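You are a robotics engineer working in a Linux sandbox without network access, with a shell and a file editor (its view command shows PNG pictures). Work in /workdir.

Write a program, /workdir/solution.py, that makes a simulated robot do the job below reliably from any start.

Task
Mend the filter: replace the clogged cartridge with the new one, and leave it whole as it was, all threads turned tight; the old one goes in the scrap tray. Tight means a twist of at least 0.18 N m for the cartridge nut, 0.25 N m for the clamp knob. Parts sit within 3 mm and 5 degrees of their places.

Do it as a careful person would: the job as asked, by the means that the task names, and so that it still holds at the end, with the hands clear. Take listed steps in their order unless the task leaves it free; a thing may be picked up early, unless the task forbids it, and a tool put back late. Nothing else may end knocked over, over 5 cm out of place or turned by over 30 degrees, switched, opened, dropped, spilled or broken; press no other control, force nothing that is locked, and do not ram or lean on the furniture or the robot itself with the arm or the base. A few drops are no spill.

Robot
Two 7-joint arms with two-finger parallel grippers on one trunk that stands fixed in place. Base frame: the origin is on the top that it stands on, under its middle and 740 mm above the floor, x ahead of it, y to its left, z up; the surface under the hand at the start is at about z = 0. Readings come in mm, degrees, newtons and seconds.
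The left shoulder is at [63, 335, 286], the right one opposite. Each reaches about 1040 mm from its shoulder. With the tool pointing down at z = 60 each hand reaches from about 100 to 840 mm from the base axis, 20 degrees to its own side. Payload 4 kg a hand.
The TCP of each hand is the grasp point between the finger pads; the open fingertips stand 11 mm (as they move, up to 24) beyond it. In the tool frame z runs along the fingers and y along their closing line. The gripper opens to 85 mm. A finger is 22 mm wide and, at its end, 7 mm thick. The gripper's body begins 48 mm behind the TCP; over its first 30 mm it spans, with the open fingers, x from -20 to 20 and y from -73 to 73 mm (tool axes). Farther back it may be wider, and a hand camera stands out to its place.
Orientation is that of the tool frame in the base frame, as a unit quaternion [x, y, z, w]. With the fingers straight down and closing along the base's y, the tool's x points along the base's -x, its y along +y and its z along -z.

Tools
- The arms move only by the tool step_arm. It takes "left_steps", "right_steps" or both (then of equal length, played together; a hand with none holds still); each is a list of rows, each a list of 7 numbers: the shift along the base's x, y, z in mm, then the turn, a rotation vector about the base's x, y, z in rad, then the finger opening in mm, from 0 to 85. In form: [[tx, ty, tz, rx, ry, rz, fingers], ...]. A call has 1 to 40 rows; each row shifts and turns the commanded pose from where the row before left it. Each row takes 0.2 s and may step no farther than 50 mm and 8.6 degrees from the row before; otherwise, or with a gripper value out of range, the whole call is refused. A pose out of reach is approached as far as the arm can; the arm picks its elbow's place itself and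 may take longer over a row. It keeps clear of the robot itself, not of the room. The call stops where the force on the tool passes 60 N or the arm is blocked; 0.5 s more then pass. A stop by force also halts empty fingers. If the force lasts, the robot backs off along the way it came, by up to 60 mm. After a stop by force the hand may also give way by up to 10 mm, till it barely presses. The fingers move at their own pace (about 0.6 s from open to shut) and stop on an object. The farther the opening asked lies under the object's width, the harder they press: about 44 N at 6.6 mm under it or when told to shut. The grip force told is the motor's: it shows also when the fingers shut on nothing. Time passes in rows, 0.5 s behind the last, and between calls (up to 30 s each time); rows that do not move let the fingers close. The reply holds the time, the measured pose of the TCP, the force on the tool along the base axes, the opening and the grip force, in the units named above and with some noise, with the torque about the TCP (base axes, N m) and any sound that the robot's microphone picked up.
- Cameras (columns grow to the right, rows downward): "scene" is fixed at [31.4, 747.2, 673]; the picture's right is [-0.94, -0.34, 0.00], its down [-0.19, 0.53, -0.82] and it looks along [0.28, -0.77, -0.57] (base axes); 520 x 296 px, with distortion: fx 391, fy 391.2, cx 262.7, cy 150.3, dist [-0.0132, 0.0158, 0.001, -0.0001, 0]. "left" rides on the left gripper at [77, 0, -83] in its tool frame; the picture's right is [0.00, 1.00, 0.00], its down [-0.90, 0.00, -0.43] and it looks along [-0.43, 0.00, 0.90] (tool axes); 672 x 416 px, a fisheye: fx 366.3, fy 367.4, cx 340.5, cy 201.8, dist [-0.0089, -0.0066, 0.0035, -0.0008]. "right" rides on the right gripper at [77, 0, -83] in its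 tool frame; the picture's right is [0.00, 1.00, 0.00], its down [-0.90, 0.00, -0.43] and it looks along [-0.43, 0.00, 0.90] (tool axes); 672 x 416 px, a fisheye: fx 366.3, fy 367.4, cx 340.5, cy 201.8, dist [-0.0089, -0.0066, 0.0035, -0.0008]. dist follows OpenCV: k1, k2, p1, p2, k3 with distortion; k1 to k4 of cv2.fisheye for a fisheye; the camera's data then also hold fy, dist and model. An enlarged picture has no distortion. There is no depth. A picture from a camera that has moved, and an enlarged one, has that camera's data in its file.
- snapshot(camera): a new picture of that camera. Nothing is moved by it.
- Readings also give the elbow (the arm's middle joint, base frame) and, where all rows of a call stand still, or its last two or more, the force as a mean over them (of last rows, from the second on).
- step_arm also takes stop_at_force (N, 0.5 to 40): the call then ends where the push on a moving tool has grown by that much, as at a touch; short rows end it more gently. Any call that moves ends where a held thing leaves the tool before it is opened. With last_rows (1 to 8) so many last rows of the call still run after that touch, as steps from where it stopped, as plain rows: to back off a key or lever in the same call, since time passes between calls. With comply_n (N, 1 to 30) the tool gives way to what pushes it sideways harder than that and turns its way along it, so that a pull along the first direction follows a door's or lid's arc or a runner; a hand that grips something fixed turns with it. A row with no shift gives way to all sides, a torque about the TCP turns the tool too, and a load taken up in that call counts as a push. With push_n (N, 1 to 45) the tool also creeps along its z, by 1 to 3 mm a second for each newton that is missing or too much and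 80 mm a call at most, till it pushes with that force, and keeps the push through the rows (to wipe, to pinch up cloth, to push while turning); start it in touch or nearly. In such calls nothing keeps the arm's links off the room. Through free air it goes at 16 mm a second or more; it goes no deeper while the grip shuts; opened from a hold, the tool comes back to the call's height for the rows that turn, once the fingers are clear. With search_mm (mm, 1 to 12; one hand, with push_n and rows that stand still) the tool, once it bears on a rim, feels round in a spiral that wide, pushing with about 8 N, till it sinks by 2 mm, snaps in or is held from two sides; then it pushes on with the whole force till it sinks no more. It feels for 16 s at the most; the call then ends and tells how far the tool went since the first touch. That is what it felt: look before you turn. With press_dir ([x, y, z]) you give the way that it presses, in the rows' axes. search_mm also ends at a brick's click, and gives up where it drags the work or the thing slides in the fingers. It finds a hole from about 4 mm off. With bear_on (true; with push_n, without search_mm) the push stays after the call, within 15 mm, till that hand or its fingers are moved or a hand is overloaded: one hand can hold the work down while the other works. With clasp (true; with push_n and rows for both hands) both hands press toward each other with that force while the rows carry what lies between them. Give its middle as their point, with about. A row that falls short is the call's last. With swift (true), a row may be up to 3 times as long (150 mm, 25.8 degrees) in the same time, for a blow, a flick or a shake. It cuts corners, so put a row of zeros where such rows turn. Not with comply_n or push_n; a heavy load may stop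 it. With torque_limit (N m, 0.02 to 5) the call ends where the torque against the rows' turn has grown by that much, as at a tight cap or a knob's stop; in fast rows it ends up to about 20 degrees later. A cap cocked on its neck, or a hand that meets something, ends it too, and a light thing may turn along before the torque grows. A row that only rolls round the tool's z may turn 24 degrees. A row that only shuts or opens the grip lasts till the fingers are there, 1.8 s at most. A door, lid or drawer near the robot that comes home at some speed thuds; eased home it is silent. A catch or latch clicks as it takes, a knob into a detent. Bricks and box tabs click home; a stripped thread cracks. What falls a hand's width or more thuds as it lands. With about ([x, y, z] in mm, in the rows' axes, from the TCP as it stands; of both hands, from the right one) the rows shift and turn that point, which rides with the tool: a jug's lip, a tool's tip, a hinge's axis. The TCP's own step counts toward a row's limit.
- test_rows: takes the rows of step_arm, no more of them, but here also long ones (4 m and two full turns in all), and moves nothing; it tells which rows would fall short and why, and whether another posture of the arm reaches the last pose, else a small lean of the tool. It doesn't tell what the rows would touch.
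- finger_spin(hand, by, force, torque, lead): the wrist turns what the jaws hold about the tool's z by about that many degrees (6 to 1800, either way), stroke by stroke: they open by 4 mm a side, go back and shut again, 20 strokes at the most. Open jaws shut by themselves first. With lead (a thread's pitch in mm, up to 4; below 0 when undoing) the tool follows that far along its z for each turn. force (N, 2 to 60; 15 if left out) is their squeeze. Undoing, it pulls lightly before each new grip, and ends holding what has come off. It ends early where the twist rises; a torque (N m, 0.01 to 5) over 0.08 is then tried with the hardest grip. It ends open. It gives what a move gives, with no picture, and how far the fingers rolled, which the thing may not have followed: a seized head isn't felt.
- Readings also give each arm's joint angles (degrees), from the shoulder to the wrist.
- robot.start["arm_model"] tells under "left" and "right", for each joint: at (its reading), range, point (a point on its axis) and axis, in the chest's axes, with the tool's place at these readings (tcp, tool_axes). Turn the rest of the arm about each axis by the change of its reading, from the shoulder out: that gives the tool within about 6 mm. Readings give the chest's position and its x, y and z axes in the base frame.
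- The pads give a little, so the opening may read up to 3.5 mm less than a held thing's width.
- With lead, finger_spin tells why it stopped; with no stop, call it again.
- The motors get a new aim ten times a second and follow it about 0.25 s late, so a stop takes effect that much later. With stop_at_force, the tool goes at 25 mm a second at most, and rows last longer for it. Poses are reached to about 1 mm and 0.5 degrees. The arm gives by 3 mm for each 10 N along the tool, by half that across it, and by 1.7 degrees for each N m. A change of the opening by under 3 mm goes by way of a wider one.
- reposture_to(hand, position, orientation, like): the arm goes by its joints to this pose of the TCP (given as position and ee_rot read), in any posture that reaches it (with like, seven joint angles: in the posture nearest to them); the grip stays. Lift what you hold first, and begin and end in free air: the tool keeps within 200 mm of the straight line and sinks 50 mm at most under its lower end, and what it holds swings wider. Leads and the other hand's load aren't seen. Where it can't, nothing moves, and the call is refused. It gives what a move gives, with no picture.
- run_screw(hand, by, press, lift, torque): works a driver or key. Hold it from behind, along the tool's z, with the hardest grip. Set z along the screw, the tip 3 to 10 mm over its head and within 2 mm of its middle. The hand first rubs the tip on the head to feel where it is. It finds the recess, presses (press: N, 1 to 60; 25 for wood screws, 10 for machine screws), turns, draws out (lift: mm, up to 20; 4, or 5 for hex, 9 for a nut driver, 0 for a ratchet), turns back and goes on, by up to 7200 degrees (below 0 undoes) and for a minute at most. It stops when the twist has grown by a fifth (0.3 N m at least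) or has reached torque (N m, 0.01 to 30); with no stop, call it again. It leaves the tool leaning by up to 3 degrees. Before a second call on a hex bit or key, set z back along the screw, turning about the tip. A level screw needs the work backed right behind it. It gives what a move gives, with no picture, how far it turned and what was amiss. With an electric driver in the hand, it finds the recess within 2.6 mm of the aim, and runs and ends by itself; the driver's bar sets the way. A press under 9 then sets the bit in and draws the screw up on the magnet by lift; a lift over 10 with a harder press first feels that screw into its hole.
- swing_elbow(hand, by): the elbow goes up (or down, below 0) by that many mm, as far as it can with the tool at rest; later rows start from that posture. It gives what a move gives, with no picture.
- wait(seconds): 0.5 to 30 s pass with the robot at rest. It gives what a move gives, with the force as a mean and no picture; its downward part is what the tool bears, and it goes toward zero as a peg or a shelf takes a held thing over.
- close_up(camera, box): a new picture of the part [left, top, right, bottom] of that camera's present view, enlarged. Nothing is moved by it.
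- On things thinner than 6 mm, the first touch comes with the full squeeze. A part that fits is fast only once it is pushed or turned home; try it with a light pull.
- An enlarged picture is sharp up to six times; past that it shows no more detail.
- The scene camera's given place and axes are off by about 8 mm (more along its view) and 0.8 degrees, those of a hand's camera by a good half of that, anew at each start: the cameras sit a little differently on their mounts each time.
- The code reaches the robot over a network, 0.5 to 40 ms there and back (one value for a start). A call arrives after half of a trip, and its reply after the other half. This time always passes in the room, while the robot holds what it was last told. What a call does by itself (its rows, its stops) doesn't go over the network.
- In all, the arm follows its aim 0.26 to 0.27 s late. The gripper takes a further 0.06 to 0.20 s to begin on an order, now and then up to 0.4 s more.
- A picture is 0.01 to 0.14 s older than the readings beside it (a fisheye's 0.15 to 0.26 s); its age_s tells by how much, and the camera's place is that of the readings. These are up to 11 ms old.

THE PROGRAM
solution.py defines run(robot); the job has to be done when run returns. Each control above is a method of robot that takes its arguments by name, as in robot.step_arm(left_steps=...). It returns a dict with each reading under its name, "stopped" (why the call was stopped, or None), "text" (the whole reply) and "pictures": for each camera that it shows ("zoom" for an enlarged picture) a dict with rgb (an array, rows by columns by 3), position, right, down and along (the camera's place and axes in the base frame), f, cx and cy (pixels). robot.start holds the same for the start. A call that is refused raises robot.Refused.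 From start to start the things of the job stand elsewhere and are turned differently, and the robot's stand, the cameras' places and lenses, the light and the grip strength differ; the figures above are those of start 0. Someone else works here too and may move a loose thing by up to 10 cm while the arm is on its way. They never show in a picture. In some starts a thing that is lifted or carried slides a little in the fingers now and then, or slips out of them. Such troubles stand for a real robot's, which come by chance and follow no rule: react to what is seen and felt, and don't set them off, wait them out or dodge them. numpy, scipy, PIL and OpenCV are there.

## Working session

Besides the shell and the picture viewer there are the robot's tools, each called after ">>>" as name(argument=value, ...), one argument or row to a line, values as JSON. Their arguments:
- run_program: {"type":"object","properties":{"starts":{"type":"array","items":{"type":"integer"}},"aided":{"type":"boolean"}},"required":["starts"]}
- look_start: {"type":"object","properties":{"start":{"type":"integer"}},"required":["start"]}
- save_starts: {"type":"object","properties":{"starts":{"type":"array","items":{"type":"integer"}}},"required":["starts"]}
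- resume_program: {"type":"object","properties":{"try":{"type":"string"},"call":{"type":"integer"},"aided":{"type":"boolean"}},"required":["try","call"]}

Start 0 reads:
clock: 0.0
left_position: [326.1, 187.5, 420.6]
left_ee_rot: [0.0, 1.0, 0.0, 0.0]
left_contact_force: [-0.3, -0.1, -0.2]
left_torque: [0.02, -0.01, 0.0]
left_gripper_width: 85.3
left_grip_force: 0.2
left_joint angles: [32.1, -1.7, 4.1, 87.4, 0.1, 94.3, 151.9]
left_elbow: [54.3, 339.7, 704.4]
right_position: [454.4, -70.3, 373.2]
right_ee_rot: [0.0, 1.0, 0.001, 0.0]
right_contact_force: [-0.8, 0.3, 0.2]
right_torque: [0.03, -0.02, -0.03]
right_gripper_width: 85.2
right_grip_force: 0.1
right_joint angles: [25.6, 22.7, -12.5, 66.4, 4.8, 91.4, 142.9]
right_elbow: [209.7, -263.2, 675.3]
chest position: [-0.1, -0.1, 285.7]
chest axes: [[1.0, 0.0004, 0.0], [-0.0004, 1.0, 0.0], [0.0, 0.0, 1.0]]
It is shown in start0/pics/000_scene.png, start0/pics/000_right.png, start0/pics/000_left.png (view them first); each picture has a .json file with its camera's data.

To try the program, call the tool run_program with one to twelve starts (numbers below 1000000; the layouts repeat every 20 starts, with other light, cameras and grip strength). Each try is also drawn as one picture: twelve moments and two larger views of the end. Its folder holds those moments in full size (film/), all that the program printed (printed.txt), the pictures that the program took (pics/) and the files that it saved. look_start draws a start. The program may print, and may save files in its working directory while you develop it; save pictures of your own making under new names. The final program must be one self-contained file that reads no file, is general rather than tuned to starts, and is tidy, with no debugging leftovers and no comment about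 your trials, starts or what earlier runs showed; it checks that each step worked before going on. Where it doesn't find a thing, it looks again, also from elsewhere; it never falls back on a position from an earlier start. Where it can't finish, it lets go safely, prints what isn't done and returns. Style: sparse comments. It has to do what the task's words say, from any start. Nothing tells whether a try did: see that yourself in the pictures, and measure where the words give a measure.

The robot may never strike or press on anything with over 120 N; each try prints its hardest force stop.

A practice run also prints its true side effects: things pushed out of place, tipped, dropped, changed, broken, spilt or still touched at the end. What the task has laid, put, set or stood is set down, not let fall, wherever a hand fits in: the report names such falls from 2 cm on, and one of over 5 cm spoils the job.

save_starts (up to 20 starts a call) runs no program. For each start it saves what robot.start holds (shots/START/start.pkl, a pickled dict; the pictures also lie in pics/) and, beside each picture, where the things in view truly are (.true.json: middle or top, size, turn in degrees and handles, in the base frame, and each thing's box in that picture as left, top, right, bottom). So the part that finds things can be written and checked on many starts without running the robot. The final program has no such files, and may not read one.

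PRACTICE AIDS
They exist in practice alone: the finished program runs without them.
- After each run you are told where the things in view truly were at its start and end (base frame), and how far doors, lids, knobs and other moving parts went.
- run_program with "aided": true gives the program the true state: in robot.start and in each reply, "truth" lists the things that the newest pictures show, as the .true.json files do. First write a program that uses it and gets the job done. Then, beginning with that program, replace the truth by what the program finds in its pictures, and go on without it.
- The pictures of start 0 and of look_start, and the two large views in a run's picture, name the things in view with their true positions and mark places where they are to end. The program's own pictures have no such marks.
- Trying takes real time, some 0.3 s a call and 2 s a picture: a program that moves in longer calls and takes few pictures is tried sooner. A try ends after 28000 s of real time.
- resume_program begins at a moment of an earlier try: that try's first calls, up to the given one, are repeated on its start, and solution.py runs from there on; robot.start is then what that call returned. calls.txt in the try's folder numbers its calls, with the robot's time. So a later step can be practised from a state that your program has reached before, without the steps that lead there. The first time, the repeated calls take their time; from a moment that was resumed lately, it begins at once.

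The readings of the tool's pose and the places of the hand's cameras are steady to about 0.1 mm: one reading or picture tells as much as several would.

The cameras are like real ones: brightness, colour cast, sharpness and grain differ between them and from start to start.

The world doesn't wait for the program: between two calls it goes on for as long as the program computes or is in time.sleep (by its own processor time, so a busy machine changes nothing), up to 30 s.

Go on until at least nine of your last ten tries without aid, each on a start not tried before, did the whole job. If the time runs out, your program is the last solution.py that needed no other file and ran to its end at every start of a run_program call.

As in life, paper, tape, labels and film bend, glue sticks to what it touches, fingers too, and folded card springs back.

```bash
cd /workdir; ls -laR . | head -50; for f in start0/pics/*.json; do echo $f; cat $f; echo; done; nproc; free -g; python3 -c "import sys, numpy, scipy, cv2, PIL; print(sys.version, numpy.__version__, scipy.__version__, cv2.__version__, PIL.__version__)"; pip list 2>/dev/null
```

```text
.:
total 16
drwxr-xr-x  4 agent agent 4096 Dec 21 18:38 .
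drwxr-xr-x 22 root  root  4096 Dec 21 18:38 ..
drwxr-xr-x  2 agent agent 4096 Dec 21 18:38 pics
drwxr-xr-x  3 agent agent 4096 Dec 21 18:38 start0

./pics:
total 8
drwxr-xr-x 2 agent agent 4096 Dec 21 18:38 .
drwxr-xr-x 4 agent agent 4096 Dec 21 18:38 ..

./start0:
total 12
drwxr-xr-x 3 agent agent 4096 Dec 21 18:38 .
drwxr-xr-x 4 agent agent 4096 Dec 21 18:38 ..
drwxr-xr-x 2 agent agent 4096 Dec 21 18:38 pics

./start0/pics:
total 872
drwxr-xr-x 2 agent agent   4096 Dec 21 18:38 .
drwxr-xr-x 3 agent agent   4096 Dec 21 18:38 ..
-rw-r--r-- 1 agent agent    269 Jan  1  1970 000_left.json
-rw-r--r-- 1 agent agent 324917 Jan  1  1970 000_left.png
-rw-r--r-- 1 agent agent    269 Jan  1  1970 000_right.json
-rw-r--r-- 1 agent agent 330720 Jan  1  1970 000_right.png
-rw-r--r-- 1 agent agent    271 Jan  1  1970 000_scene.json
-rw-r--r-- 1 agent agent 208913 Jan  1  1970 000_scene.png
start0/pics/000_left.json
{"position": [249.4, 187.4, 504.0], "right": [-0.0027, 1.0, -0.0002], "down": [0.903, 0.0025, 0.4298], "along": [0.4298, 0.0009, -0.903], "f": 366.3, "cx": 340.5, "cy": 201.8, "fy": 367.4, "dist": [-0.0089, -0.0066, 0.0035, -0.0008], "model": "fisheye", "age_s": 0.208}
start0/pics/000_right.json
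{"position": [377.7, -71.2, 456.8], "right": [-0.0012, 1.0, 0.0005], "down": [0.9029, 0.0008, 0.4299], "along": [0.4299, 0.001, -0.9029], "f": 366.3, "cx": 340.5, "cy": 201.8, "fy": 367.4, "dist": [-0.0089, -0.0066, 0.0035, -0.0008], "model": "fisheye", "age_s": 0.241}
start0/pics/000_scene.json
{"position": [31.4, 747.2, 673.0], "right": [-0.9411, -0.338, 0.0], "down": [-0.192, 0.5347, -0.8229], "along": [0.2782, -0.7745, -0.5682], "f": 391.0, "cx": 262.7, "cy": 150.3, "fy": 391.2, "dist": [-0.0132, 0.0158, 0.001, -0.0001, 0], "model": "radial", "age_s": 0.103}
2
               total        used        free      shared  buff/cache   available
Mem:               3           0           3           0           0           3
Swap:              0           0           0
3.13.15 (main, Aug  5 2026, 12:25:43) [GCC 15.3.0] 2.3.5 1.16.1 4.12.0 12.3.0
```

View /workdir/start0/pics/000_scene.png

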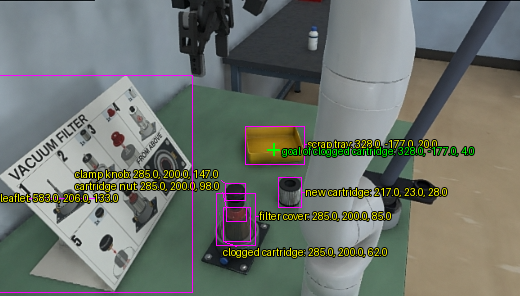

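View /workdir/start0/pics/000_right.png

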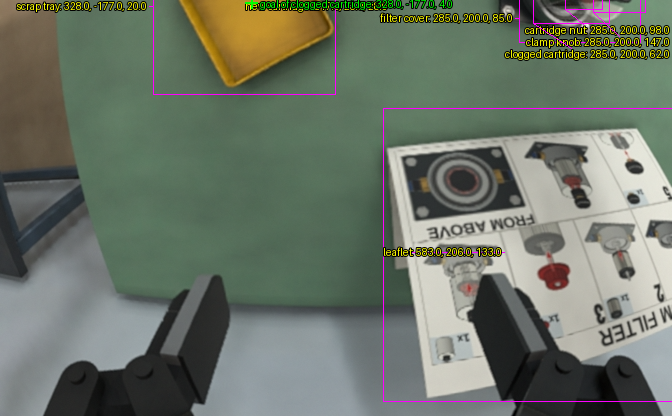

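View /workdir/start0/pics/000_left.png

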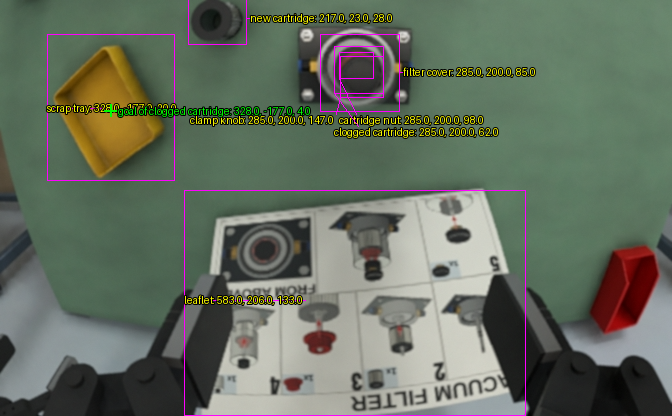

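>>> save_starts(
  starts=[0,1,2,3,4,5,6,7,8,9,10,11,12,13,14,15,16,17,18,19],
)

```text
shots/0: start.pkl, pics/000_scene.true.json, pics/000_right.true.json, pics/000_left.true.json
shots/1: start.pkl, pics/000_scene.true.json, pics/000_right.true.json, pics/000_left.true.json
shots/2: start.pkl, pics/000_scene.true.json, pics/000_right.true.json, pics/000_left.true.json
shots/3: start.pkl, pics/000_scene.true.json, pics/000_right.true.json, pics/000_left.true.json
shots/4: start.pkl, pics/000_scene.true.json, pics/000_right.true.json, pics/000_left.true.json
shots/5: start.pkl, pics/000_scene.true.json, pics/000_right.true.json, pics/000_left.true.json
shots/6: start.pkl, pics/000_scene.true.json, pics/000_right.true.json, pics/000_left.true.json
shots/7: start.pkl, pics/000_scene.true.json, pics/000_right.true.json, pics/000_left.true.json
shots/8: start.pkl, pics/000_scene.true.json, pics/000_right.true.json, pics/000_left.true.json
shots/9: start.pkl, pics/000_scene.true.json, pics/000_right.true.json, pics/000_left.true.json
shots/10: start.pkl, pics/000_scene.true.json, pics/000_right.true.json, pics/000_left.true.json
shots/11: start.pkl, pics/000_scene.true.json, pics/000_right.true.json, pics/000_left.true.json
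shots/12: start.pkl, pics/000_scene.true.json, pics/000_right.true.json, pics/000_left.true.json
shots/13: start.pkl, pics/000_scene.true.json, pics/000_right.true.json, pics/000_left.true.json
shots/14: start.pkl, pics/000_scene.true.json, pics/000_right.true.json, pics/000_left.true.json
shots/15: start.pkl, pics/000_scene.true.json, pics/000_right.true.json, pics/000_left.true.json
shots/16: start.pkl, pics/000_scene.true.json, pics/000_right.true.json, pics/000_left.true.json
shots/17: start.pkl, pics/000_scene.true.json, pics/000_right.true.json, pics/000_left.true.json
shots/18: start.pkl, pics/000_scene.true.json, pics/000_right.true.json, pics/000_left.true.json
shots/19: start.pkl, pics/000_scene.true.json, pics/000_right.true.json, pics/000_left.true.json
```

```bash
cd /workdir; cat shots/0/pics/000_scene.true.json; echo; python3 -c "
import pickle
d=pickle.load(open('shots/0/start.pkl','rb'))
for k,v in d.items():
    if k=='pictures':
        for c,p in v.items(): print(c,{a:(b if a!='rgb' else b.shape) for a,b in p.items()})
    else: print(k,repr(v))
"
```

```text
{"time_s": 0.0, "things": [{"name": "new cartridge", "centre": [217.0, 23.0, 28.0], "size": [54.0, 54.0, 55.0], "yaw": 171.0, "tilt": 0, "foot_top_z": [0.0, 55.0], "box": [278, 177, 301, 207]}, {"name": "filter cover", "centre": [285.0, 200.0, 85.0], "size": [80.0, 80.0, 102.0], "yaw": -90.0, "tilt": 0, "foot_top_z": [34.0, 136.0], "box": [216, 193, 255, 245]}, {"name": "cartridge nut", "centre": [285.0, 200.0, 98.0], "size": [42.0, 42.0, 18.0], "yaw": -90.0, "tilt": 0, "foot_top_z": [89.0, 107.0], "box": [226, 207, 246, 221]}, {"name": "clamp knob", "centre": [285.0, 200.0, 147.0], "size": [40.0, 40.0, 22.0], "yaw": -90.0, "tilt": 0, "foot_top_z": [136.0, 158.0], "box": [225, 183, 245, 200]},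 {"name": "clogged cartridge", "centre": [285.0, 200.0, 62.0], "size": [54.0, 54.0, 55.0], "yaw": -90.0, "tilt": 0, "foot_top_z": [34.0, 89.0], "box": [223, 207, 250, 241]}, {"name": "scrap", "top": [328.0, -177.0, 4.0], "size": [134.0, 154.0], "yaw": -64.0}, {"name": "scrap tray", "centre": [328.0, -177.0, 20.0], "size": [140.0, 160.0, 40.0], "yaw": -64.0, "tilt": 0, "foot_top_z": [0.0, 40.0], "box": [245, 126, 304, 164]}, {"name": "leaflet", "centre": [583.0, 206.0, 133.0], "size": [420.0, 193.0, 265.0], "yaw": -83.0, "tilt": 0, "foot_top_z": [0.0, 265.0], "box": [-2, 75, 192, 292]}]}
stopped None
text 'clock: 0.0\nleft_position: [326.1, 187.5, 420.6]\nleft_ee_rot: [0.0, 1.0, 0.0, 0.0]\nleft_contact_force: [-0.3, -0.1, -0.2]\nleft_torque: [0.02, -0.01, 0.0]\nleft_gripper_width: 85.3\nleft_grip_force: 0.2\nleft_joint angles: [32.1, -1.7, 4.1, 87.4, 0.1, 94.3, 151.9]\nleft_elbow: [54.3, 339.7, 704.4]\nright_position: [454.4, -70.3, 373.2]\nright_ee_rot: [0.0, 1.0, 0.001, 0.0]\nright_contact_force: [-0.8, 0.3, 0.2]\nright_torque: [0.03, -0.02, -0.03]\nright_gripper_width: 85.2\nright_grip_force: 0.1\nright_joint angles: [25.6, 22.7, -12.5, 66.4, 4.8, 91.4, 142.9]\nright_elbow: [209.7, -263.2, 675.3]\nchest position: [-0.1, -0.1, 285.7]\nchest axes: [[1.0, 0.0004, 0.0], [-0.0004, 1.0, 0.0], [0.0, 0.0, 1.0]]'
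clock 0.0
left_position [326.1, 187.5, 420.6]
left_ee_rot [0.0, 1.0, 0.0, 0.0]
left_contact_force [-0.3, -0.1, -0.2]
left_torque [0.02, -0.01, 0.0]
left_gripper_width 85.3
left_grip_force 0.2
left_joint angles [32.1, -1.7, 4.1, 87.4, 0.1, 94.3, 151.9]
left_elbow [54.3, 339.7, 704.4]
right_position [454.4, -70.3, 373.2]
right_ee_rot [0.0, 1.0, 0.001, 0.0]
right_contact_force [-0.8, 0.3, 0.2]
right_torque [0.03, -0.02, -0.03]
right_gripper_width 85.2
right_grip_force 0.1
right_joint angles [25.6, 22.7, -12.5, 66.4, 4.8, 91.4, 142.9]
right_elbow [209.7, -263.2, 675.3]
chest position [-0.1, -0.1, 285.7]
chest axes [[1.0, 0.0004, 0.0], [-0.0004, 1.0, 0.0], [0.0, 0.0, 1.0]]
scene {'position': array([ 31.4, 747.2, 673. ]), 'right': array([-0.9411, -0.338 ,  0.    ]), 'down': array([-0.192 ,  0.5347, -0.8229]), 'along': array([ 0.2782, -0.7745, -0.5682]), 'f': 391.0, 'cx': 262.7, 'cy': 150.3, 'fy': 391.2, 'dist': array([-0.0132,  0.0158,  0.001 , -0.0001,  0.    ]), 'model': 'radial', 'age_s': 0.103, 'rgb': (296, 520, 3)}
right {'position': array([377.7, -71.2, 456.8]), 'right': array([-1.2e-03,  1.0e+00,  5.0e-04]), 'down': array([9.029e-01, 8.000e-04, 4.299e-01]), 'along': array([ 0.4299,  0.001 , -0.9029]), 'f': 366.3, 'cx': 340.5, 'cy': 201.8, 'fy': 367.4, 'dist': array([-0.0089, -0.0066,  0.0035, -0.0008]), 'model': 'fisheye', 'age_s': 0.241, 'rgb': (416, 672, 3)}
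left {'position': array([249.4, 187.4, 504. ]), 'right': array([-2.7e-03,  1.0e+00, -2.0e-04]), 'down': array([0.903 , 0.0025, 0.4298]), 'along': array([ 4.298e-01,  9.000e-04, -9.030e-01]), 'f': 366.3, 'cx': 340.5, 'cy': 201.8, 'fy': 367.4, 'dist': array([-0.0089, -0.0066,  0.0035, -0.0008]), 'model': 'fisheye', 'age_s': 0.208, 'rgb': (416, 672, 3)}
arm_model {'left': {'at': [32.14, -1.68, 4.05, 87.35, 0.12, 94.33, 151.9], 'range': [[-175.0, 175.0], [-126.0, 126.0], [-175.0, 175.0], [2.0, 145.0], [-175.0, 175.0], [-117.0, 117.0], [-175.0, 175.0]], 'point': [[60.0, 330.0, -128.3], [62.9, 334.6, 0.0], [61.0, 343.2, 210.3], [52.8, 340.9, 420.6], [233.2, 237.5, 436.4], [326.3, 187.6, 444.3], [326.2, 187.4, 276.9]], 'axis': [[0.0, 0.0, -1.0], [0.5319, 0.8468, 0.0], [-0.0249, 0.0156, 0.9996], [0.4708, 0.8822, -0.0021], [0.8798, -0.4693, 0.0754], [0.4706, 0.8823, 0.0], [-0.0002, 0.0001, -1.0]], 'slides': [False, False, False, False, False, False, False], 'tcp': [326.1, 187.4, 134.8], 'tool_axes': [[-1.0, -0.0004, 0.0002], [-0.0004, 1.0, 0.0], [-0.0002, 0.0001, -1.0]]}, 'right': {'at': [25.56, 22.68, -12.55, 66.4, 4.77, 91.36, 142.9], 'range': [[-175.0, 175.0], [-126.0, 126.0], [-175.0, 175.0], [2.0, 145.0], [-175.0, 175.0], [-117.0, 117.0], [-175.0, 175.0]], 'point': [[60.0, -330.0, -128.3], [62.3, -334.8, 0.0], [138.3, -305.6, 194.1], [207.6, -265.5, 388.8], [370.1, -134.9, 394.4], [454.5, -71.0, 397.0], [454.4, -70.7, 229.5]], 'axis': [[0.0, 0.0, 1.0], [-0.4315, 0.9021, 0.0], [-0.3479, -0.1664, -0.9227], [-0.602, 0.7941, 0.0838], [-0.7979, -0.6023, -0.0244], [-0.6025, 0.7981, 0.0006], [-0.0002, -0.0009, 1.0]], 'slides': [False, False, False, False, False, False, False], 'tcp': [454.4, -70.6, 87.5], 'tool_axes': [[-1.0, 0.0009, -0.0002], [0.0009, 1.0, 0.0009], [0.0002, 0.0009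, -1.0]]}}
```

```bash
cd /workdir; python3 -c "
import pickle,json,glob
import numpy as np
from PIL import Image
for s in range(20):
    d=pickle.load(open(f'shots/{s}/start.pkl','rb'))
    T={}
    for c in ['scene','left','right']:
        j=json.load(open(f'shots/{s}/pics/000_{c}.true.json'))
        if s==0 and c=='scene': print(type(j))
        for t in (j if isinstance(j,list) else j.get('things',j)):
            T[t['name']]=t
    print(s, d['left_position'], d['right_position'], d['pictures']['scene']['position'])
    for n,t in T.items(): print('    ',n,{k:v for k,v in t.items() if k not in('name','box')})
" | cut -c1-220 | head -120
```

```text
<class 'dict'>
0 [326.1, 187.5, 420.6] [454.4, -70.3, 373.2] [ 31.4 747.2 673. ]
     new cartridge {'centre': [217.0, 23.0, 28.0], 'size': [54.0, 54.0, 55.0], 'yaw': 171.0, 'tilt': 0, 'foot_top_z': [0.0, 55.0]}
     filter cover {'centre': [285.0, 200.0, 85.0], 'size': [80.0, 80.0, 102.0], 'yaw': -90.0, 'tilt': 0, 'foot_top_z': [34.0, 136.0]}
     cartridge nut {'centre': [285.0, 200.0, 98.0], 'size': [42.0, 42.0, 18.0], 'yaw': -90.0, 'tilt': 0, 'foot_top_z': [89.0, 107.0]}
     clamp knob {'centre': [285.0, 200.0, 147.0], 'size': [40.0, 40.0, 22.0], 'yaw': -90.0, 'tilt': 0, 'foot_top_z': [136.0, 158.0]}
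     clogged cartridge {'centre': [285.0, 200.0, 62.0], 'size': [54.0, 54.0, 55.0], 'yaw': -90.0, 'tilt': 0, 'foot_top_z': [34.0, 89.0]}
     scrap {'top': [328.0, -177.0, 4.0], 'size': [134.0, 154.0], 'yaw': -64.0}
     scrap tray {'centre': [328.0, -177.0, 20.0], 'size': [140.0, 160.0, 40.0], 'yaw': -64.0, 'tilt': 0, 'foot_top_z': [0.0, 40.0]}
     leaflet {'centre': [583.0, 206.0, 133.0], 'size': [420.0, 193.0, 265.0], 'yaw': -83.0, 'tilt': 0, 'foot_top_z': [0.0, 265.0]}
1 [428.8, 422.4, 367.9] [372.9, -49.1, 413.5] [  50.  -699.4  469.5]
     new cartridge {'centre': [334.0, 97.0, 28.0], 'size': [54.0, 54.0, 55.0], 'yaw': 59.0, 'tilt': 0, 'foot_top_z': [0.0, 55.0]}
     filter cover {'centre': [285.0, 200.0, 85.0], 'size': [80.0, 80.0, 102.0], 'yaw': -90.0, 'tilt': 0, 'foot_top_z': [34.0, 136.0]}
     cartridge nut {'centre': [285.0, 200.0, 98.0], 'size': [42.0, 42.0, 18.0], 'yaw': -90.0, 'tilt': 0, 'foot_top_z': [89.0, 107.0]}
     clamp knob {'centre': [285.0, 200.0, 147.0], 'size': [40.0, 40.0, 22.0], 'yaw': -90.0, 'tilt': 0, 'foot_top_z': [136.0, 158.0]}
     clogged cartridge {'centre': [285.0, 200.0, 62.0], 'size': [54.0, 54.0, 55.0], 'yaw': -90.0, 'tilt': 0, 'foot_top_z': [34.0, 89.0]}
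     scrap {'top': [228.0, -160.0, 4.0], 'size': [134.0, 154.0], 'yaw': -66.0}
     leaflet {'centre': [633.0, 74.0, 133.0], 'size': [420.0, 193.0, 265.0], 'yaw': -82.0, 'tilt': 0, 'foot_top_z': [0.0, 265.0]}
     scrap tray {'centre': [228.0, -160.0, 20.0], 'size': [140.0, 160.0, 40.0], 'yaw': -66.0, 'tilt': 0, 'foot_top_z': [0.0, 40.0]}
2 [453.7, 462.1, 337.4] [459.6, -8.8, 375.3] [-324.5 -510.6  797.8]
     new cartridge {'centre': [30.0, 162.0, 28.0], 'size': [54.0, 54.0, 55.0], 'yaw': 155.0, 'tilt': 0, 'foot_top_z': [0.0, 55.0]}
     filter cover {'centre': [235.0, 150.0, 85.0], 'size': [80.0, 80.0, 102.0], 'yaw': -90.0, 'tilt': 0, 'foot_top_z': [34.0, 136.0]}
     cartridge nut {'centre': [235.0, 150.0, 98.0], 'size': [42.0, 42.0, 18.0], 'yaw': -90.0, 'tilt': 0, 'foot_top_z': [89.0, 107.0]}
     clamp knob {'centre': [235.0, 150.0, 147.0], 'size': [40.0, 40.0, 22.0], 'yaw': -90.0, 'tilt': 0, 'foot_top_z': [136.0, 158.0]}
     clogged cartridge {'centre': [235.0, 150.0, 62.0], 'size': [54.0, 54.0, 55.0], 'yaw': -90.0, 'tilt': 0, 'foot_top_z': [34.0, 89.0]}
     scrap {'top': [361.0, -148.0, 4.0], 'size': [134.0, 154.0], 'yaw': -95.0}
     leaflet {'centre': [503.0, 176.0, 133.0], 'size': [420.0, 193.0, 265.0], 'yaw': -100.0, 'tilt': 0, 'foot_top_z': [0.0, 265.0]}
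     scrap tray {'centre': [361.0, -148.0, 20.0], 'size': [140.0, 160.0, 40.0], 'yaw': -95.0, 'tilt': 0, 'foot_top_z': [0.0, 40.0]}
3 [388.9, 245.3, 344.7] [453.3, -76.4, 376.1] [ 24.9 -20.  979.4]
     new cartridge {'centre': [320.0, 45.0, 28.0], 'size': [54.0, 54.0, 55.0], 'yaw': -79.0, 'tilt': 0, 'foot_top_z': [0.0, 55.0]}
     filter cover {'centre': [285.0, 200.0, 85.0], 'size': [80.0, 80.0, 102.0], 'yaw': -90.0, 'tilt': 0, 'foot_top_z': [34.0, 136.0]}
     cartridge nut {'centre': [285.0, 200.0, 98.0], 'size': [42.0, 42.0, 18.0], 'yaw': -90.0, 'tilt': 0, 'foot_top_z': [89.0, 107.0]}
     clamp knob {'centre': [285.0, 200.0, 147.0], 'size': [40.0, 40.0, 22.0], 'yaw': -90.0, 'tilt': 0, 'foot_top_z': [136.0, 158.0]}
     clogged cartridge {'centre': [285.0, 200.0, 62.0], 'size': [54.0, 54.0, 55.0], 'yaw': -90.0, 'tilt': 0, 'foot_top_z': [34.0, 89.0]}
     scrap {'top': [277.0, -139.0, 4.0], 'size': [134.0, 154.0], 'yaw': -88.0}
     leaflet {'centre': [548.0, 60.0, 133.0], 'size': [420.0, 193.0, 265.0], 'yaw': -81.0, 'tilt': 0, 'foot_top_z': [0.0, 265.0]}
     scrap tray {'centre': [277.0, -139.0, 20.0], 'size': [140.0, 160.0, 40.0], 'yaw': -88.0, 'tilt': 0, 'foot_top_z': [0.0, 40.0]}
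4 [330.4, 179.7, 380.0] [355.1, -124.5, 368.8] [ 99.4 683.4 803.9]
     new cartridge {'centre': [176.0, 29.0, 28.0], 'size': [54.0, 54.0, 55.0], 'yaw': 160.0, 'tilt': 0, 'foot_top_z': [0.0, 55.0]}
     filter cover {'centre': [285.0, 100.0, 85.0], 'size': [80.0, 80.0, 102.0], 'yaw': -90.0, 'tilt': 0, 'foot_top_z': [34.0, 136.0]}
     cartridge nut {'centre': [285.0, 100.0, 98.0], 'size': [42.0, 42.0, 18.0], 'yaw': -90.0, 'tilt': 0, 'foot_top_z': [89.0, 107.0]}
     clamp knob {'centre': [285.0, 100.0, 147.0], 'size': [40.0, 40.0, 22.0], 'yaw': -90.0, 'tilt': 0, 'foot_top_z': [136.0, 158.0]}
     clogged cartridge {'centre': [285.0, 100.0, 62.0], 'size': [54.0, 54.0, 55.0], 'yaw': -90.0, 'tilt': 0, 'foot_top_z': [34.0, 89.0]}
     scrap {'top': [373.0, -162.0, 4.0], 'size': [134.0, 154.0], 'yaw': -70.0}
     scrap tray {'centre': [373.0, -162.0, 20.0], 'size': [140.0, 160.0, 40.0], 'yaw': -70.0, 'tilt': 0, 'foot_top_z': [0.0, 40.0]}
     leaflet {'centre': [650.0, 122.0, 133.0], 'size': [420.0, 193.0, 265.0], 'yaw': -96.0, 'tilt': 0, 'foot_top_z': [0.0, 265.0]}
5 [305.6, 449.2, 438.5] [375.8, 18.1, 313.6] [-259.8 -543.3  692.3]
     new cartridge {'centre': [226.0, 83.0, 28.0], 'size': [54.0, 54.0, 55.0], 'yaw': -81.0, 'tilt': 0, 'foot_top_z': [0.0, 55.0]}
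     filter cover {'centre': [135.0, 200.0, 85.0], 'size': [80.0, 80.0, 102.0], 'yaw': -90.0, 'tilt': 0, 'foot_top_z': [34.0, 136.0]}
     cartridge nut {'centre': [135.0, 200.0, 98.0], 'size': [42.0, 42.0, 18.0], 'yaw': -90.0, 'tilt': 0, 'foot_top_z': [89.0, 107.0]}
     clamp knob {'centre': [135.0, 200.0, 147.0], 'size': [40.0, 40.0, 22.0], 'yaw': -90.0, 'tilt': 0, 'foot_top_z': [136.0, 158.0]}
     clogged cartridge {'centre': [135.0, 200.0, 62.0], 'size': [54.0, 54.0, 55.0], 'yaw': -90.0, 'tilt': 0, 'foot_top_z': [34.0, 89.0]}
     scrap {'top': [104.0, -152.0, 4.0], 'size': [134.0, 154.0], 'yaw': -105.0}
     leaflet {'centre': [462.0, 90.0, 133.0], 'size': [420.0, 193.0, 265.0], 'yaw': -97.0, 'tilt': 0, 'foot_top_z': [0.0, 265.0]}
     scrap tray {'centre': [104.0, -152.0, 20.0], 'size': [140.0, 160.0, 40.0], 'yaw': -105.0, 'tilt': 0, 'foot_top_z': [0.0, 40.0]}
6 [438.0, 415.5, 350.5] [374.8, -32.1, 338.4] [-404.8 -433.6 1154.3]
     new cartridge {'centre': [357.0, 65.0, 28.0], 'size': [54.0, 54.0, 55.0], 'yaw': 178.0, 'tilt': 0, 'foot_top_z': [0.0, 55.0]}
     filter cover {'centre': [285.0, 200.0, 85.0], 'size': [80.0, 80.0, 102.0], 'yaw': -90.0, 'tilt': 0, 'foot_top_z': [34.0, 136.0]}
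     cartridge nut {'centre': [285.0, 200.0, 98.0], 'size': [42.0, 42.0, 18.0], 'yaw': -90.0, 'tilt': 0, 'foot_top_z': [89.0, 107.0]}
     clamp knob {'centre': [285.0, 200.0, 147.0], 'size': [40.0, 40.0, 22.0], 'yaw': -90.0, 'tilt': 0, 'foot_top_z': [136.0, 158.0]}
     clogged cartridge {'centre': [285.0, 200.0, 62.0], 'size': [54.0, 54.0, 55.0], 'yaw': -90.0, 'tilt': 0, 'foot_top_z': [34.0, 89.0]}
     scrap {'top': [178.0, -110.0, 4.0], 'size': [134.0, 154.0], 'yaw': -107.0}
     leaflet {'centre': [563.0, 243.0, 133.0], 'size': [420.0, 193.0, 265.0], 'yaw': -100.0, 'tilt': 0, 'foot_top_z': [0.0, 265.0]}
     scrap tray {'centre': [178.0, -110.0, 20.0], 'size': [140.0, 160.0, 40.0], 'yaw': -107.0, 'tilt': 0, 'foot_top_z': [0.0, 40.0]}
7 [435.2, 376.8, 412.7] [456.7, -51.8, 384.9] [-223.3 -149.8  894.7]
     new cartridge {'centre': [280.0, 67.0, 28.0], 'size': [54.0, 54.0, 55.0], 'yaw': 162.0, 'tilt': 0, 'foot_top_z': [0.0, 55.0]}
     filter cover {'centre': [285.0, 250.0, 85.0], 'size': [80.0, 80.0, 102.0], 'yaw': -90.0, 'tilt': 0, 'foot_top_z': [34.0, 136.0]}
     cartridge nut {'centre': [285.0, 250.0, 98.0], 'size': [42.0, 42.0, 18.0], 'yaw': -90.0, 'tilt': 0, 'foot_top_z': [89.0, 107.0]}
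     clamp knob {'centre': [285.0, 250.0, 147.0], 'size': [40.0, 40.0, 22.0], 'yaw': -90.0, 'tilt': 0, 'foot_top_z': [136.0, 158.0]}
     clogged cartridge {'centre': [285.0, 250.0, 62.0], 'size': [54.0, 54.0, 55.0], 'yaw': -90.0, 'tilt': 0, 'foot_top_z': [34.0, 89.0]}
     scrap {'top': [363.0, -80.0, 4.0], 'size': [134.0, 154.0], 'yaw': -64.0}
     leaflet {'centre': [594.0, 339.0, 133.0], 'size': [420.0, 193.0, 265.0], 'yaw': -104.0, 'tilt': 0, 'foot_top_z': [0.0, 265.0]}
     scrap tray {'centre': [363.0, -80.0, 20.0], 'size': [140.0, 160.0, 40.0], 'yaw': -64.0, 'tilt': 0, 'foot_top_z': [0.0, 40.0]}
8 [305.6, 219.2, 413.9] [367.7, -78.9, 425.9] [ 216.1 -660.9  651.1]
     new cartridge {'centre': [111.0, 44.0, 28.0], 'size': [54.0, 54.0, 55.0], 'yaw': -10.0, 'tilt': 0, 'foot_top_z': [0.0, 55.0]}
     filter cover {'centre': [235.0, 150.0, 85.0], 'size': [80.0, 80.0, 102.0], 'yaw': -90.0, 'tilt': 0, 'foot_top_z': [34.0, 136.0]}
     cartridge nut {'centre': [235.0, 150.0, 98.0], 'size': [42.0, 42.0, 18.0], 'yaw': -90.0, 'tilt': 0, 'foot_top_z': [89.0, 107.0]}
     clamp knob {'centre': [235.0, 150.0, 147.0], 'size': [40.0, 40.0, 22.0], 'yaw': -90.0, 'tilt': 0, 'foot_top_z': [136.0, 158.0]}
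     clogged cartridge {'centre': [235.0, 150.0, 62.0], 'size': [54.0, 54.0, 55.0], 'yaw': -90.0, 'tilt': 0, 'foot_top_z': [34.0, 89.0]}
     scrap {'top': [172.0, -142.0, 4.0], 'size': [134.0, 154.0], 'yaw': 168.0}
     leaflet {'centre': [478.0, 171.0, 133.0], 'size': [420.0, 193.0, 265.0], 'yaw': -72.0, 'tilt': 0, 'foot_top_z': [0.0, 265.0]}
9 [297.8, 454.6, 419.4] [375.8, 17.6, 313.5] [-260.  -347.9  715.9]
     new cartridge {'centre': [231.0, 91.0, 28.0], 'size': [54.0, 54.0, 55.0], 'yaw': 87.0, 'tilt': 0, 'foot_top_z': [0.0, 55.0]}
     filter cover {'centre': [185.0, 250.0, 85.0], 'size': [80.0, 80.0, 102.0], 'yaw': -90.0, 'tilt': 0, 'foot_top_z': [34.0, 136.0]}
     cartridge nut {'centre': [185.0, 250.0, 98.0], 'size': [42.0, 42.0, 18.0], 'yaw': -90.0, 'tilt': 0, 'foot_top_z': [89.0, 107.0]}
     clamp knob {'centre': [185.0, 250.0, 147.0], 'size': [40.0, 40.0, 22.0], 'yaw': -90.0, 'tilt': 0, 'foot_top_z': [136.0, 158.0]}
     clogged cartridge {'centre': [185.0, 250.0, 62.0], 'size': [54.0, 54.0, 55.0], 'yaw': -90.0, 'tilt': 0, 'foot_top_z': [34.0, 89.0]}
     scrap {'top': [153.0, -38.0, 4.0], 'size': [134.0, 154.0], 'yaw': -97.0}
     leaflet {'centre': [463.0, 262.0, 133.0], 'size': [420.0, 193.0, 265.0], 'yaw': -86.0, 'tilt': 0, 'foot_top_z': [0.0, 265.0]}
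     scrap tray {'centre': [153.0, -38.0, 20.0], 'size': [140.0, 160.0, 40.0], 'yaw': -97.0, 'tilt': 0, 'foot_top_z': [0.0, 40.0]}
10 [333.4, 316.8, 389.5] [459.6, -20.5, 359.5] [-153.  -443.   887.7]
     new cartridge {'centre': [144.0, 96.0, 28.0], 'size': [54.0, 54.0, 55.0], 'yaw': 146.0, 'tilt': 0, 'foot_top_z': [0.0, 55.0]}
     filter cover {'centre': [285.0, 200.0, 85.0], 'size': [80.0, 80.0, 102.0], 'yaw': -90.0, 'tilt': 0, 'foot_top_z': [34.0, 136.0]}
     cartridge nut {'centre': [285.0, 200.0, 98.0], 'size': [42.0, 42.0, 18.0], 'yaw': -90.0, 'tilt': 0, 'foot_top_z': [89.0, 107.0]}
     clamp knob {'centre': [285.0, 200.0, 147.0], 'size': [40.0, 40.0, 22.0], 'yaw': -90.0, 'tilt': 0, 'foot_top_z': [136.0, 158.0]}
     clogged cartridge {'centre': [285.0, 200.0, 62.0], 'size': [54.0, 54.0, 55.0], 'yaw': -90.0, 'tilt': 0, 'foot_top_z': [34.0, 89.0]}
     scrap {'top': [205.0, -160.0, 4.0], 'size': [134.0, 154.0], 'yaw': -60.0}
     leaflet {'centre': [537.0, 145.0, 133.0], 'size': [420.0, 193.0, 265.0], 'yaw': -99.0, 'tilt': 0, 'foot_top_z': [0.0, 265.0]}
11 [386.2, 494.0, 347.3] [459.6, -12.3, 364.8] [-379.8 1022.8  904.1]
     new cartridge {'centre': [69.0, 167.0, 28.0], 'size': [54.0, 54.0, 55.0], 'yaw': 173.0, 'tilt': 0, 'foot_top_z': [0.0, 55.0]}
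     filter cover {'centre': [285.0, 200.0, 85.0], 'size': [80.0, 80.0, 102.0], 'yaw': -90.0, 'tilt': 0, 'foot_top_z': [34.0, 136.0]}
     cartridge nut {'centre': [285.0, 200.0, 98.0], 'size': [42.0, 42.0, 18.0], 'yaw': -90.0, 'tilt': 0, 'foot_top_z': [89.0, 107.0]}
     clamp knob {'centre': [285.0, 200.0, 147.0], 'size': [40.0, 40.0, 22.0], 'yaw': -90.0, 'tilt': 0, 'foot_top_z': [136.0, 158.0]}
     clogged cartridge {'centre': [285.0, 200.0, 62.0], 'size': [54.0, 54.0, 55.0], 'yaw': -90.0, 'tilt': 0, 'foot_top_z': [34.0, 89.0]}
     scrap {'top': [279.0, -161.0, 4.0], 'size': [134.0, 154.0], 'yaw': -105.0}
     leaflet {'centre': [633.0, 209.0, 133.0], 'size': [420.0, 193.0, 265.0], 'yaw': -82.0, 'tilt': 0, 'foot_top_z': [0.0, 265.0]}
     scrap tray {'centre': [279.0, -161.0, 20.0], 'size': [140.0, 160.0, 40.0], 'yaw': -105.0, 'tilt': 0, 'foot_top_z': [0.0, 40.0]}
12 [454.3, 70.8, 371.6] [350.5, -297.7, 409.8] [-154.3  381.2  711.2]
     new cartridge {'centre': [352.0, -135.0, 28.0], 'size': [54.0, 54.0, 55.0], 'yaw': 134.0, 'tilt': 0, 'foot_top_z': [0.0, 55.0]}
     filter cover {'centre': [285.0, 50.0, 85.0], 'size': [80.0, 80.0, 102.0], 'yaw': -90.0, 'tilt': 0, 'foot_top_z': [34.0, 136.0]}
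     cartridge nut {'centre': [285.0, 50.0, 98.0], 'size': [42.0, 42.0, 18.0], 'yaw': -90.0, 'tilt': 0, 'foot_top_z': [89.0, 107.0]}
     clamp knob {'centre': [285.0, 50.0, 147.0], 'size': [40.0, 40.0, 22.0], 'yaw': -90.0, 'tilt': 0, 'foot_top_z': [136.0, 158.0]}
     clogged cartridge {'centre': [285.0, 50.0, 62.0], 'size': [54.0, 54.0, 55.0], 'yaw': -90.0, 'tilt': 0, 'foot_top_z': [34.0, 89.0]}
     scrap {'top': [345.0, -273.0, 4.0], 'size': [134.0, 154.0], 'yaw': -91.0}
     leaflet {'centre': [576.0, 14.0, 133.0], 'size': [420.0, 193.0, 265.0], 'yaw': -80.0, 'tilt': 0, 'foot_top_z': [0.0, 265.0]}
     scrap tray {'centre': [345.0, -273.0, 20.0], 'size': [140.0, 160.0, 40.0], 'yaw': -91.0, 'tilt': 0, 'foot_top_z': [0.0, 40.0]}
13 [379.6, 527.6, 392.9] [372.5, 54.6, 313.7] [-322.4 -365.2  743.2]
     new cartridge {'centre': [155.0, 120.0, 28.0], 'size': [54.0, 54.0, 55.0], 'yaw': -174.0, 'tilt': 0, 'foot_top_z': [0.0, 55.0]}
     filter cover {'centre': [235.0, 250.0, 85.0], 'size': [80.0, 80.0, 102.0], 'yaw': -90.0, 'tilt': 0, 'foot_top_z': [34.0, 136.0]}
     cartridge nut {'centre': [235.0, 250.0, 98.0], 'size': [42.0, 42.0, 18.0], 'yaw': -90.0, 'tilt': 0, 'foot_top_z': [89.0, 107.0]}
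```

```bash
cd /workdir; mkdir -p dev view; cat > dev/common.py <<'E'
import pickle,json,glob
import numpy as np
from PIL import Image, ImageDraw
def load(s): return pickle.load(open(f'/workdir/shots/{s}/start.pkl','rb'))
def truth(s):
    T={}
    for c in ['scene','left','right']:
        j=json.load(open(f'/workdir/shots/{s}/pics/000_{c}.true.json'))
        for t in j['things']: T[t['name']]=t
    return T
def sheet(ims,cols,path,labels=None):
    ims=[Image.fromarray(i) if isinstance(i,np.ndarray) else i for i in ims]
    w=max(i.width for i in ims);h=max(i.height for i in ims)
    rows=(len(ims)+cols-1)//cols
    S=Image.new('RGB',(w*cols,h*rows))
    d=ImageDraw.Draw(S)
    for k,i in enumerate(ims):
        S.paste(i,((k%cols)*w,(k//cols)*h))
        d.text(((k%cols)*w+3,(k//cols)*h+3),str(labels[k] if labels else k),fill=(255,255,0))
    S.save(path)
E
cd dev; python3 -c "
from common import *
for s in range(20):
    d=load(s);T=truth(s)
    g=lambda n:(T[n].get('centre',T[n].get('top'))[:2],T[n]['yaw']) if n in T else None
    print(s,g('filter cover'),g('new cartridge'),g('scrap'),g('leaflet'),set(T)-{'filter cover','new cartridge','scrap','leaflet','scrap tray','cartridge nut','clamp knob','clogged cartridge'}, {tuple(T[n]['size']) for n in ('filter cover','new cartridge','clamp knob') if n in T})
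sheet([load(s)['pictures']['scene']['rgb'] for s in range(20)],4,'../view/scenes.png')
sheet([load(s)['pictures']['left']['rgb'] for s in range(12)],3,'../view/lefts.png')
"
```

```text
0 ([285.0, 200.0], -90.0) ([217.0, 23.0], 171.0) ([328.0, -177.0], -64.0) ([583.0, 206.0], -83.0) set() {(40.0, 40.0, 22.0), (54.0, 54.0, 55.0), (80.0, 80.0, 102.0)}
1 ([285.0, 200.0], -90.0) ([334.0, 97.0], 59.0) ([228.0, -160.0], -66.0) ([633.0, 74.0], -82.0) set() {(40.0, 40.0, 22.0), (54.0, 54.0, 55.0), (80.0, 80.0, 102.0)}
2 ([235.0, 150.0], -90.0) ([30.0, 162.0], 155.0) ([361.0, -148.0], -95.0) ([503.0, 176.0], -100.0) set() {(40.0, 40.0, 22.0), (54.0, 54.0, 55.0), (80.0, 80.0, 102.0)}
3 ([285.0, 200.0], -90.0) ([320.0, 45.0], -79.0) ([277.0, -139.0], -88.0) ([548.0, 60.0], -81.0) set() {(40.0, 40.0, 22.0), (54.0, 54.0, 55.0), (80.0, 80.0, 102.0)}
4 ([285.0, 100.0], -90.0) ([176.0, 29.0], 160.0) ([373.0, -162.0], -70.0) ([650.0, 122.0], -96.0) set() {(40.0, 40.0, 22.0), (54.0, 54.0, 55.0), (80.0, 80.0, 102.0)}
5 ([135.0, 200.0], -90.0) ([226.0, 83.0], -81.0) ([104.0, -152.0], -105.0) ([462.0, 90.0], -97.0) set() {(40.0, 40.0, 22.0), (54.0, 54.0, 55.0), (80.0, 80.0, 102.0)}
6 ([285.0, 200.0], -90.0) ([357.0, 65.0], 178.0) ([178.0, -110.0], -107.0) ([563.0, 243.0], -100.0) set() {(40.0, 40.0, 22.0), (54.0, 54.0, 55.0), (80.0, 80.0, 102.0)}
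7 ([285.0, 250.0], -90.0) ([280.0, 67.0], 162.0) ([363.0, -80.0], -64.0) ([594.0, 339.0], -104.0) set() {(40.0, 40.0, 22.0), (54.0, 54.0, 55.0), (80.0, 80.0, 102.0)}
8 ([235.0, 150.0], -90.0) ([111.0, 44.0], -10.0) ([172.0, -142.0], 168.0) ([478.0, 171.0], -72.0) set() {(40.0, 40.0, 22.0), (54.0, 54.0, 55.0), (80.0, 80.0, 102.0)}
9 ([185.0, 250.0], -90.0) ([231.0, 91.0], 87.0) ([153.0, -38.0], -97.0) ([463.0, 262.0], -86.0) set() {(40.0, 40.0, 22.0), (54.0, 54.0, 55.0), (80.0, 80.0, 102.0)}
10 ([285.0, 200.0], -90.0) ([144.0, 96.0], 146.0) ([205.0, -160.0], -60.0) ([537.0, 145.0], -99.0) set() {(40.0, 40.0, 22.0), (54.0, 54.0, 55.0), (80.0, 80.0, 102.0)}
11 ([285.0, 200.0], -90.0) ([69.0, 167.0], 173.0) ([279.0, -161.0], -105.0) ([633.0, 209.0], -82.0) set() {(40.0, 40.0, 22.0), (54.0, 54.0, 55.0), (80.0, 80.0, 102.0)}
12 ([285.0, 50.0], -90.0) ([352.0, -135.0], 134.0) ([345.0, -273.0], -91.0) ([576.0, 14.0], -80.0) set() {(40.0, 40.0, 22.0), (54.0, 54.0, 55.0), (80.0, 80.0, 102.0)}
13 ([235.0, 250.0], -90.0) ([155.0, 120.0], -174.0) ([257.0, -122.0], -55.0) ([599.0, 253.0], -94.0) set() {(40.0, 40.0, 22.0), (54.0, 54.0, 55.0), (80.0, 80.0, 102.0)}
14 ([285.0, 200.0], -90.0) ([93.0, 152.0], 104.0) ([213.0, -146.0], -126.0) ([585.0, 293.0], -101.0) set() {(40.0, 40.0, 22.0), (54.0, 54.0, 55.0), (80.0, 80.0, 102.0)}
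15 ([285.0, 150.0], -90.0) ([333.0, -15.0], 72.0) ([232.0, -167.0], -123.0) ([610.0, 119.0], -93.0) set() {(40.0, 40.0, 22.0), (54.0, 54.0, 55.0), (80.0, 80.0, 102.0)}
16 ([185.0, 200.0], -90.0) ([96.0, 60.0], -16.0) ([235.0, -167.0], -87.0) ([548.0, 123.0], -85.0) set() {(40.0, 40.0, 22.0), (54.0, 54.0, 55.0), (80.0, 80.0, 102.0)}
17 ([285.0, 200.0], -90.0) ([380.0, 36.0], 79.0) ([206.0, -146.0], -103.0) ([609.0, 208.0], -91.0) set() {(40.0, 40.0, 22.0), (54.0, 54.0, 55.0), (80.0, 80.0, 102.0)}
18 ([285.0, 200.0], -90.0) ([271.0, 35.0], -57.0) ([349.0, -158.0], -93.0) ([587.0, 150.0], -95.0) set() {(40.0, 40.0, 22.0), (54.0, 54.0, 55.0), (80.0, 80.0, 102.0)}
19 ([285.0, 200.0], -90.0) ([98.0, 67.0], 24.0) ([329.0, -58.0], -61.0) ([593.0, 256.0], -80.0) set() {(40.0, 40.0, 22.0), (54.0, 54.0, 55.0), (80.0, 80.0, 102.0)}
```

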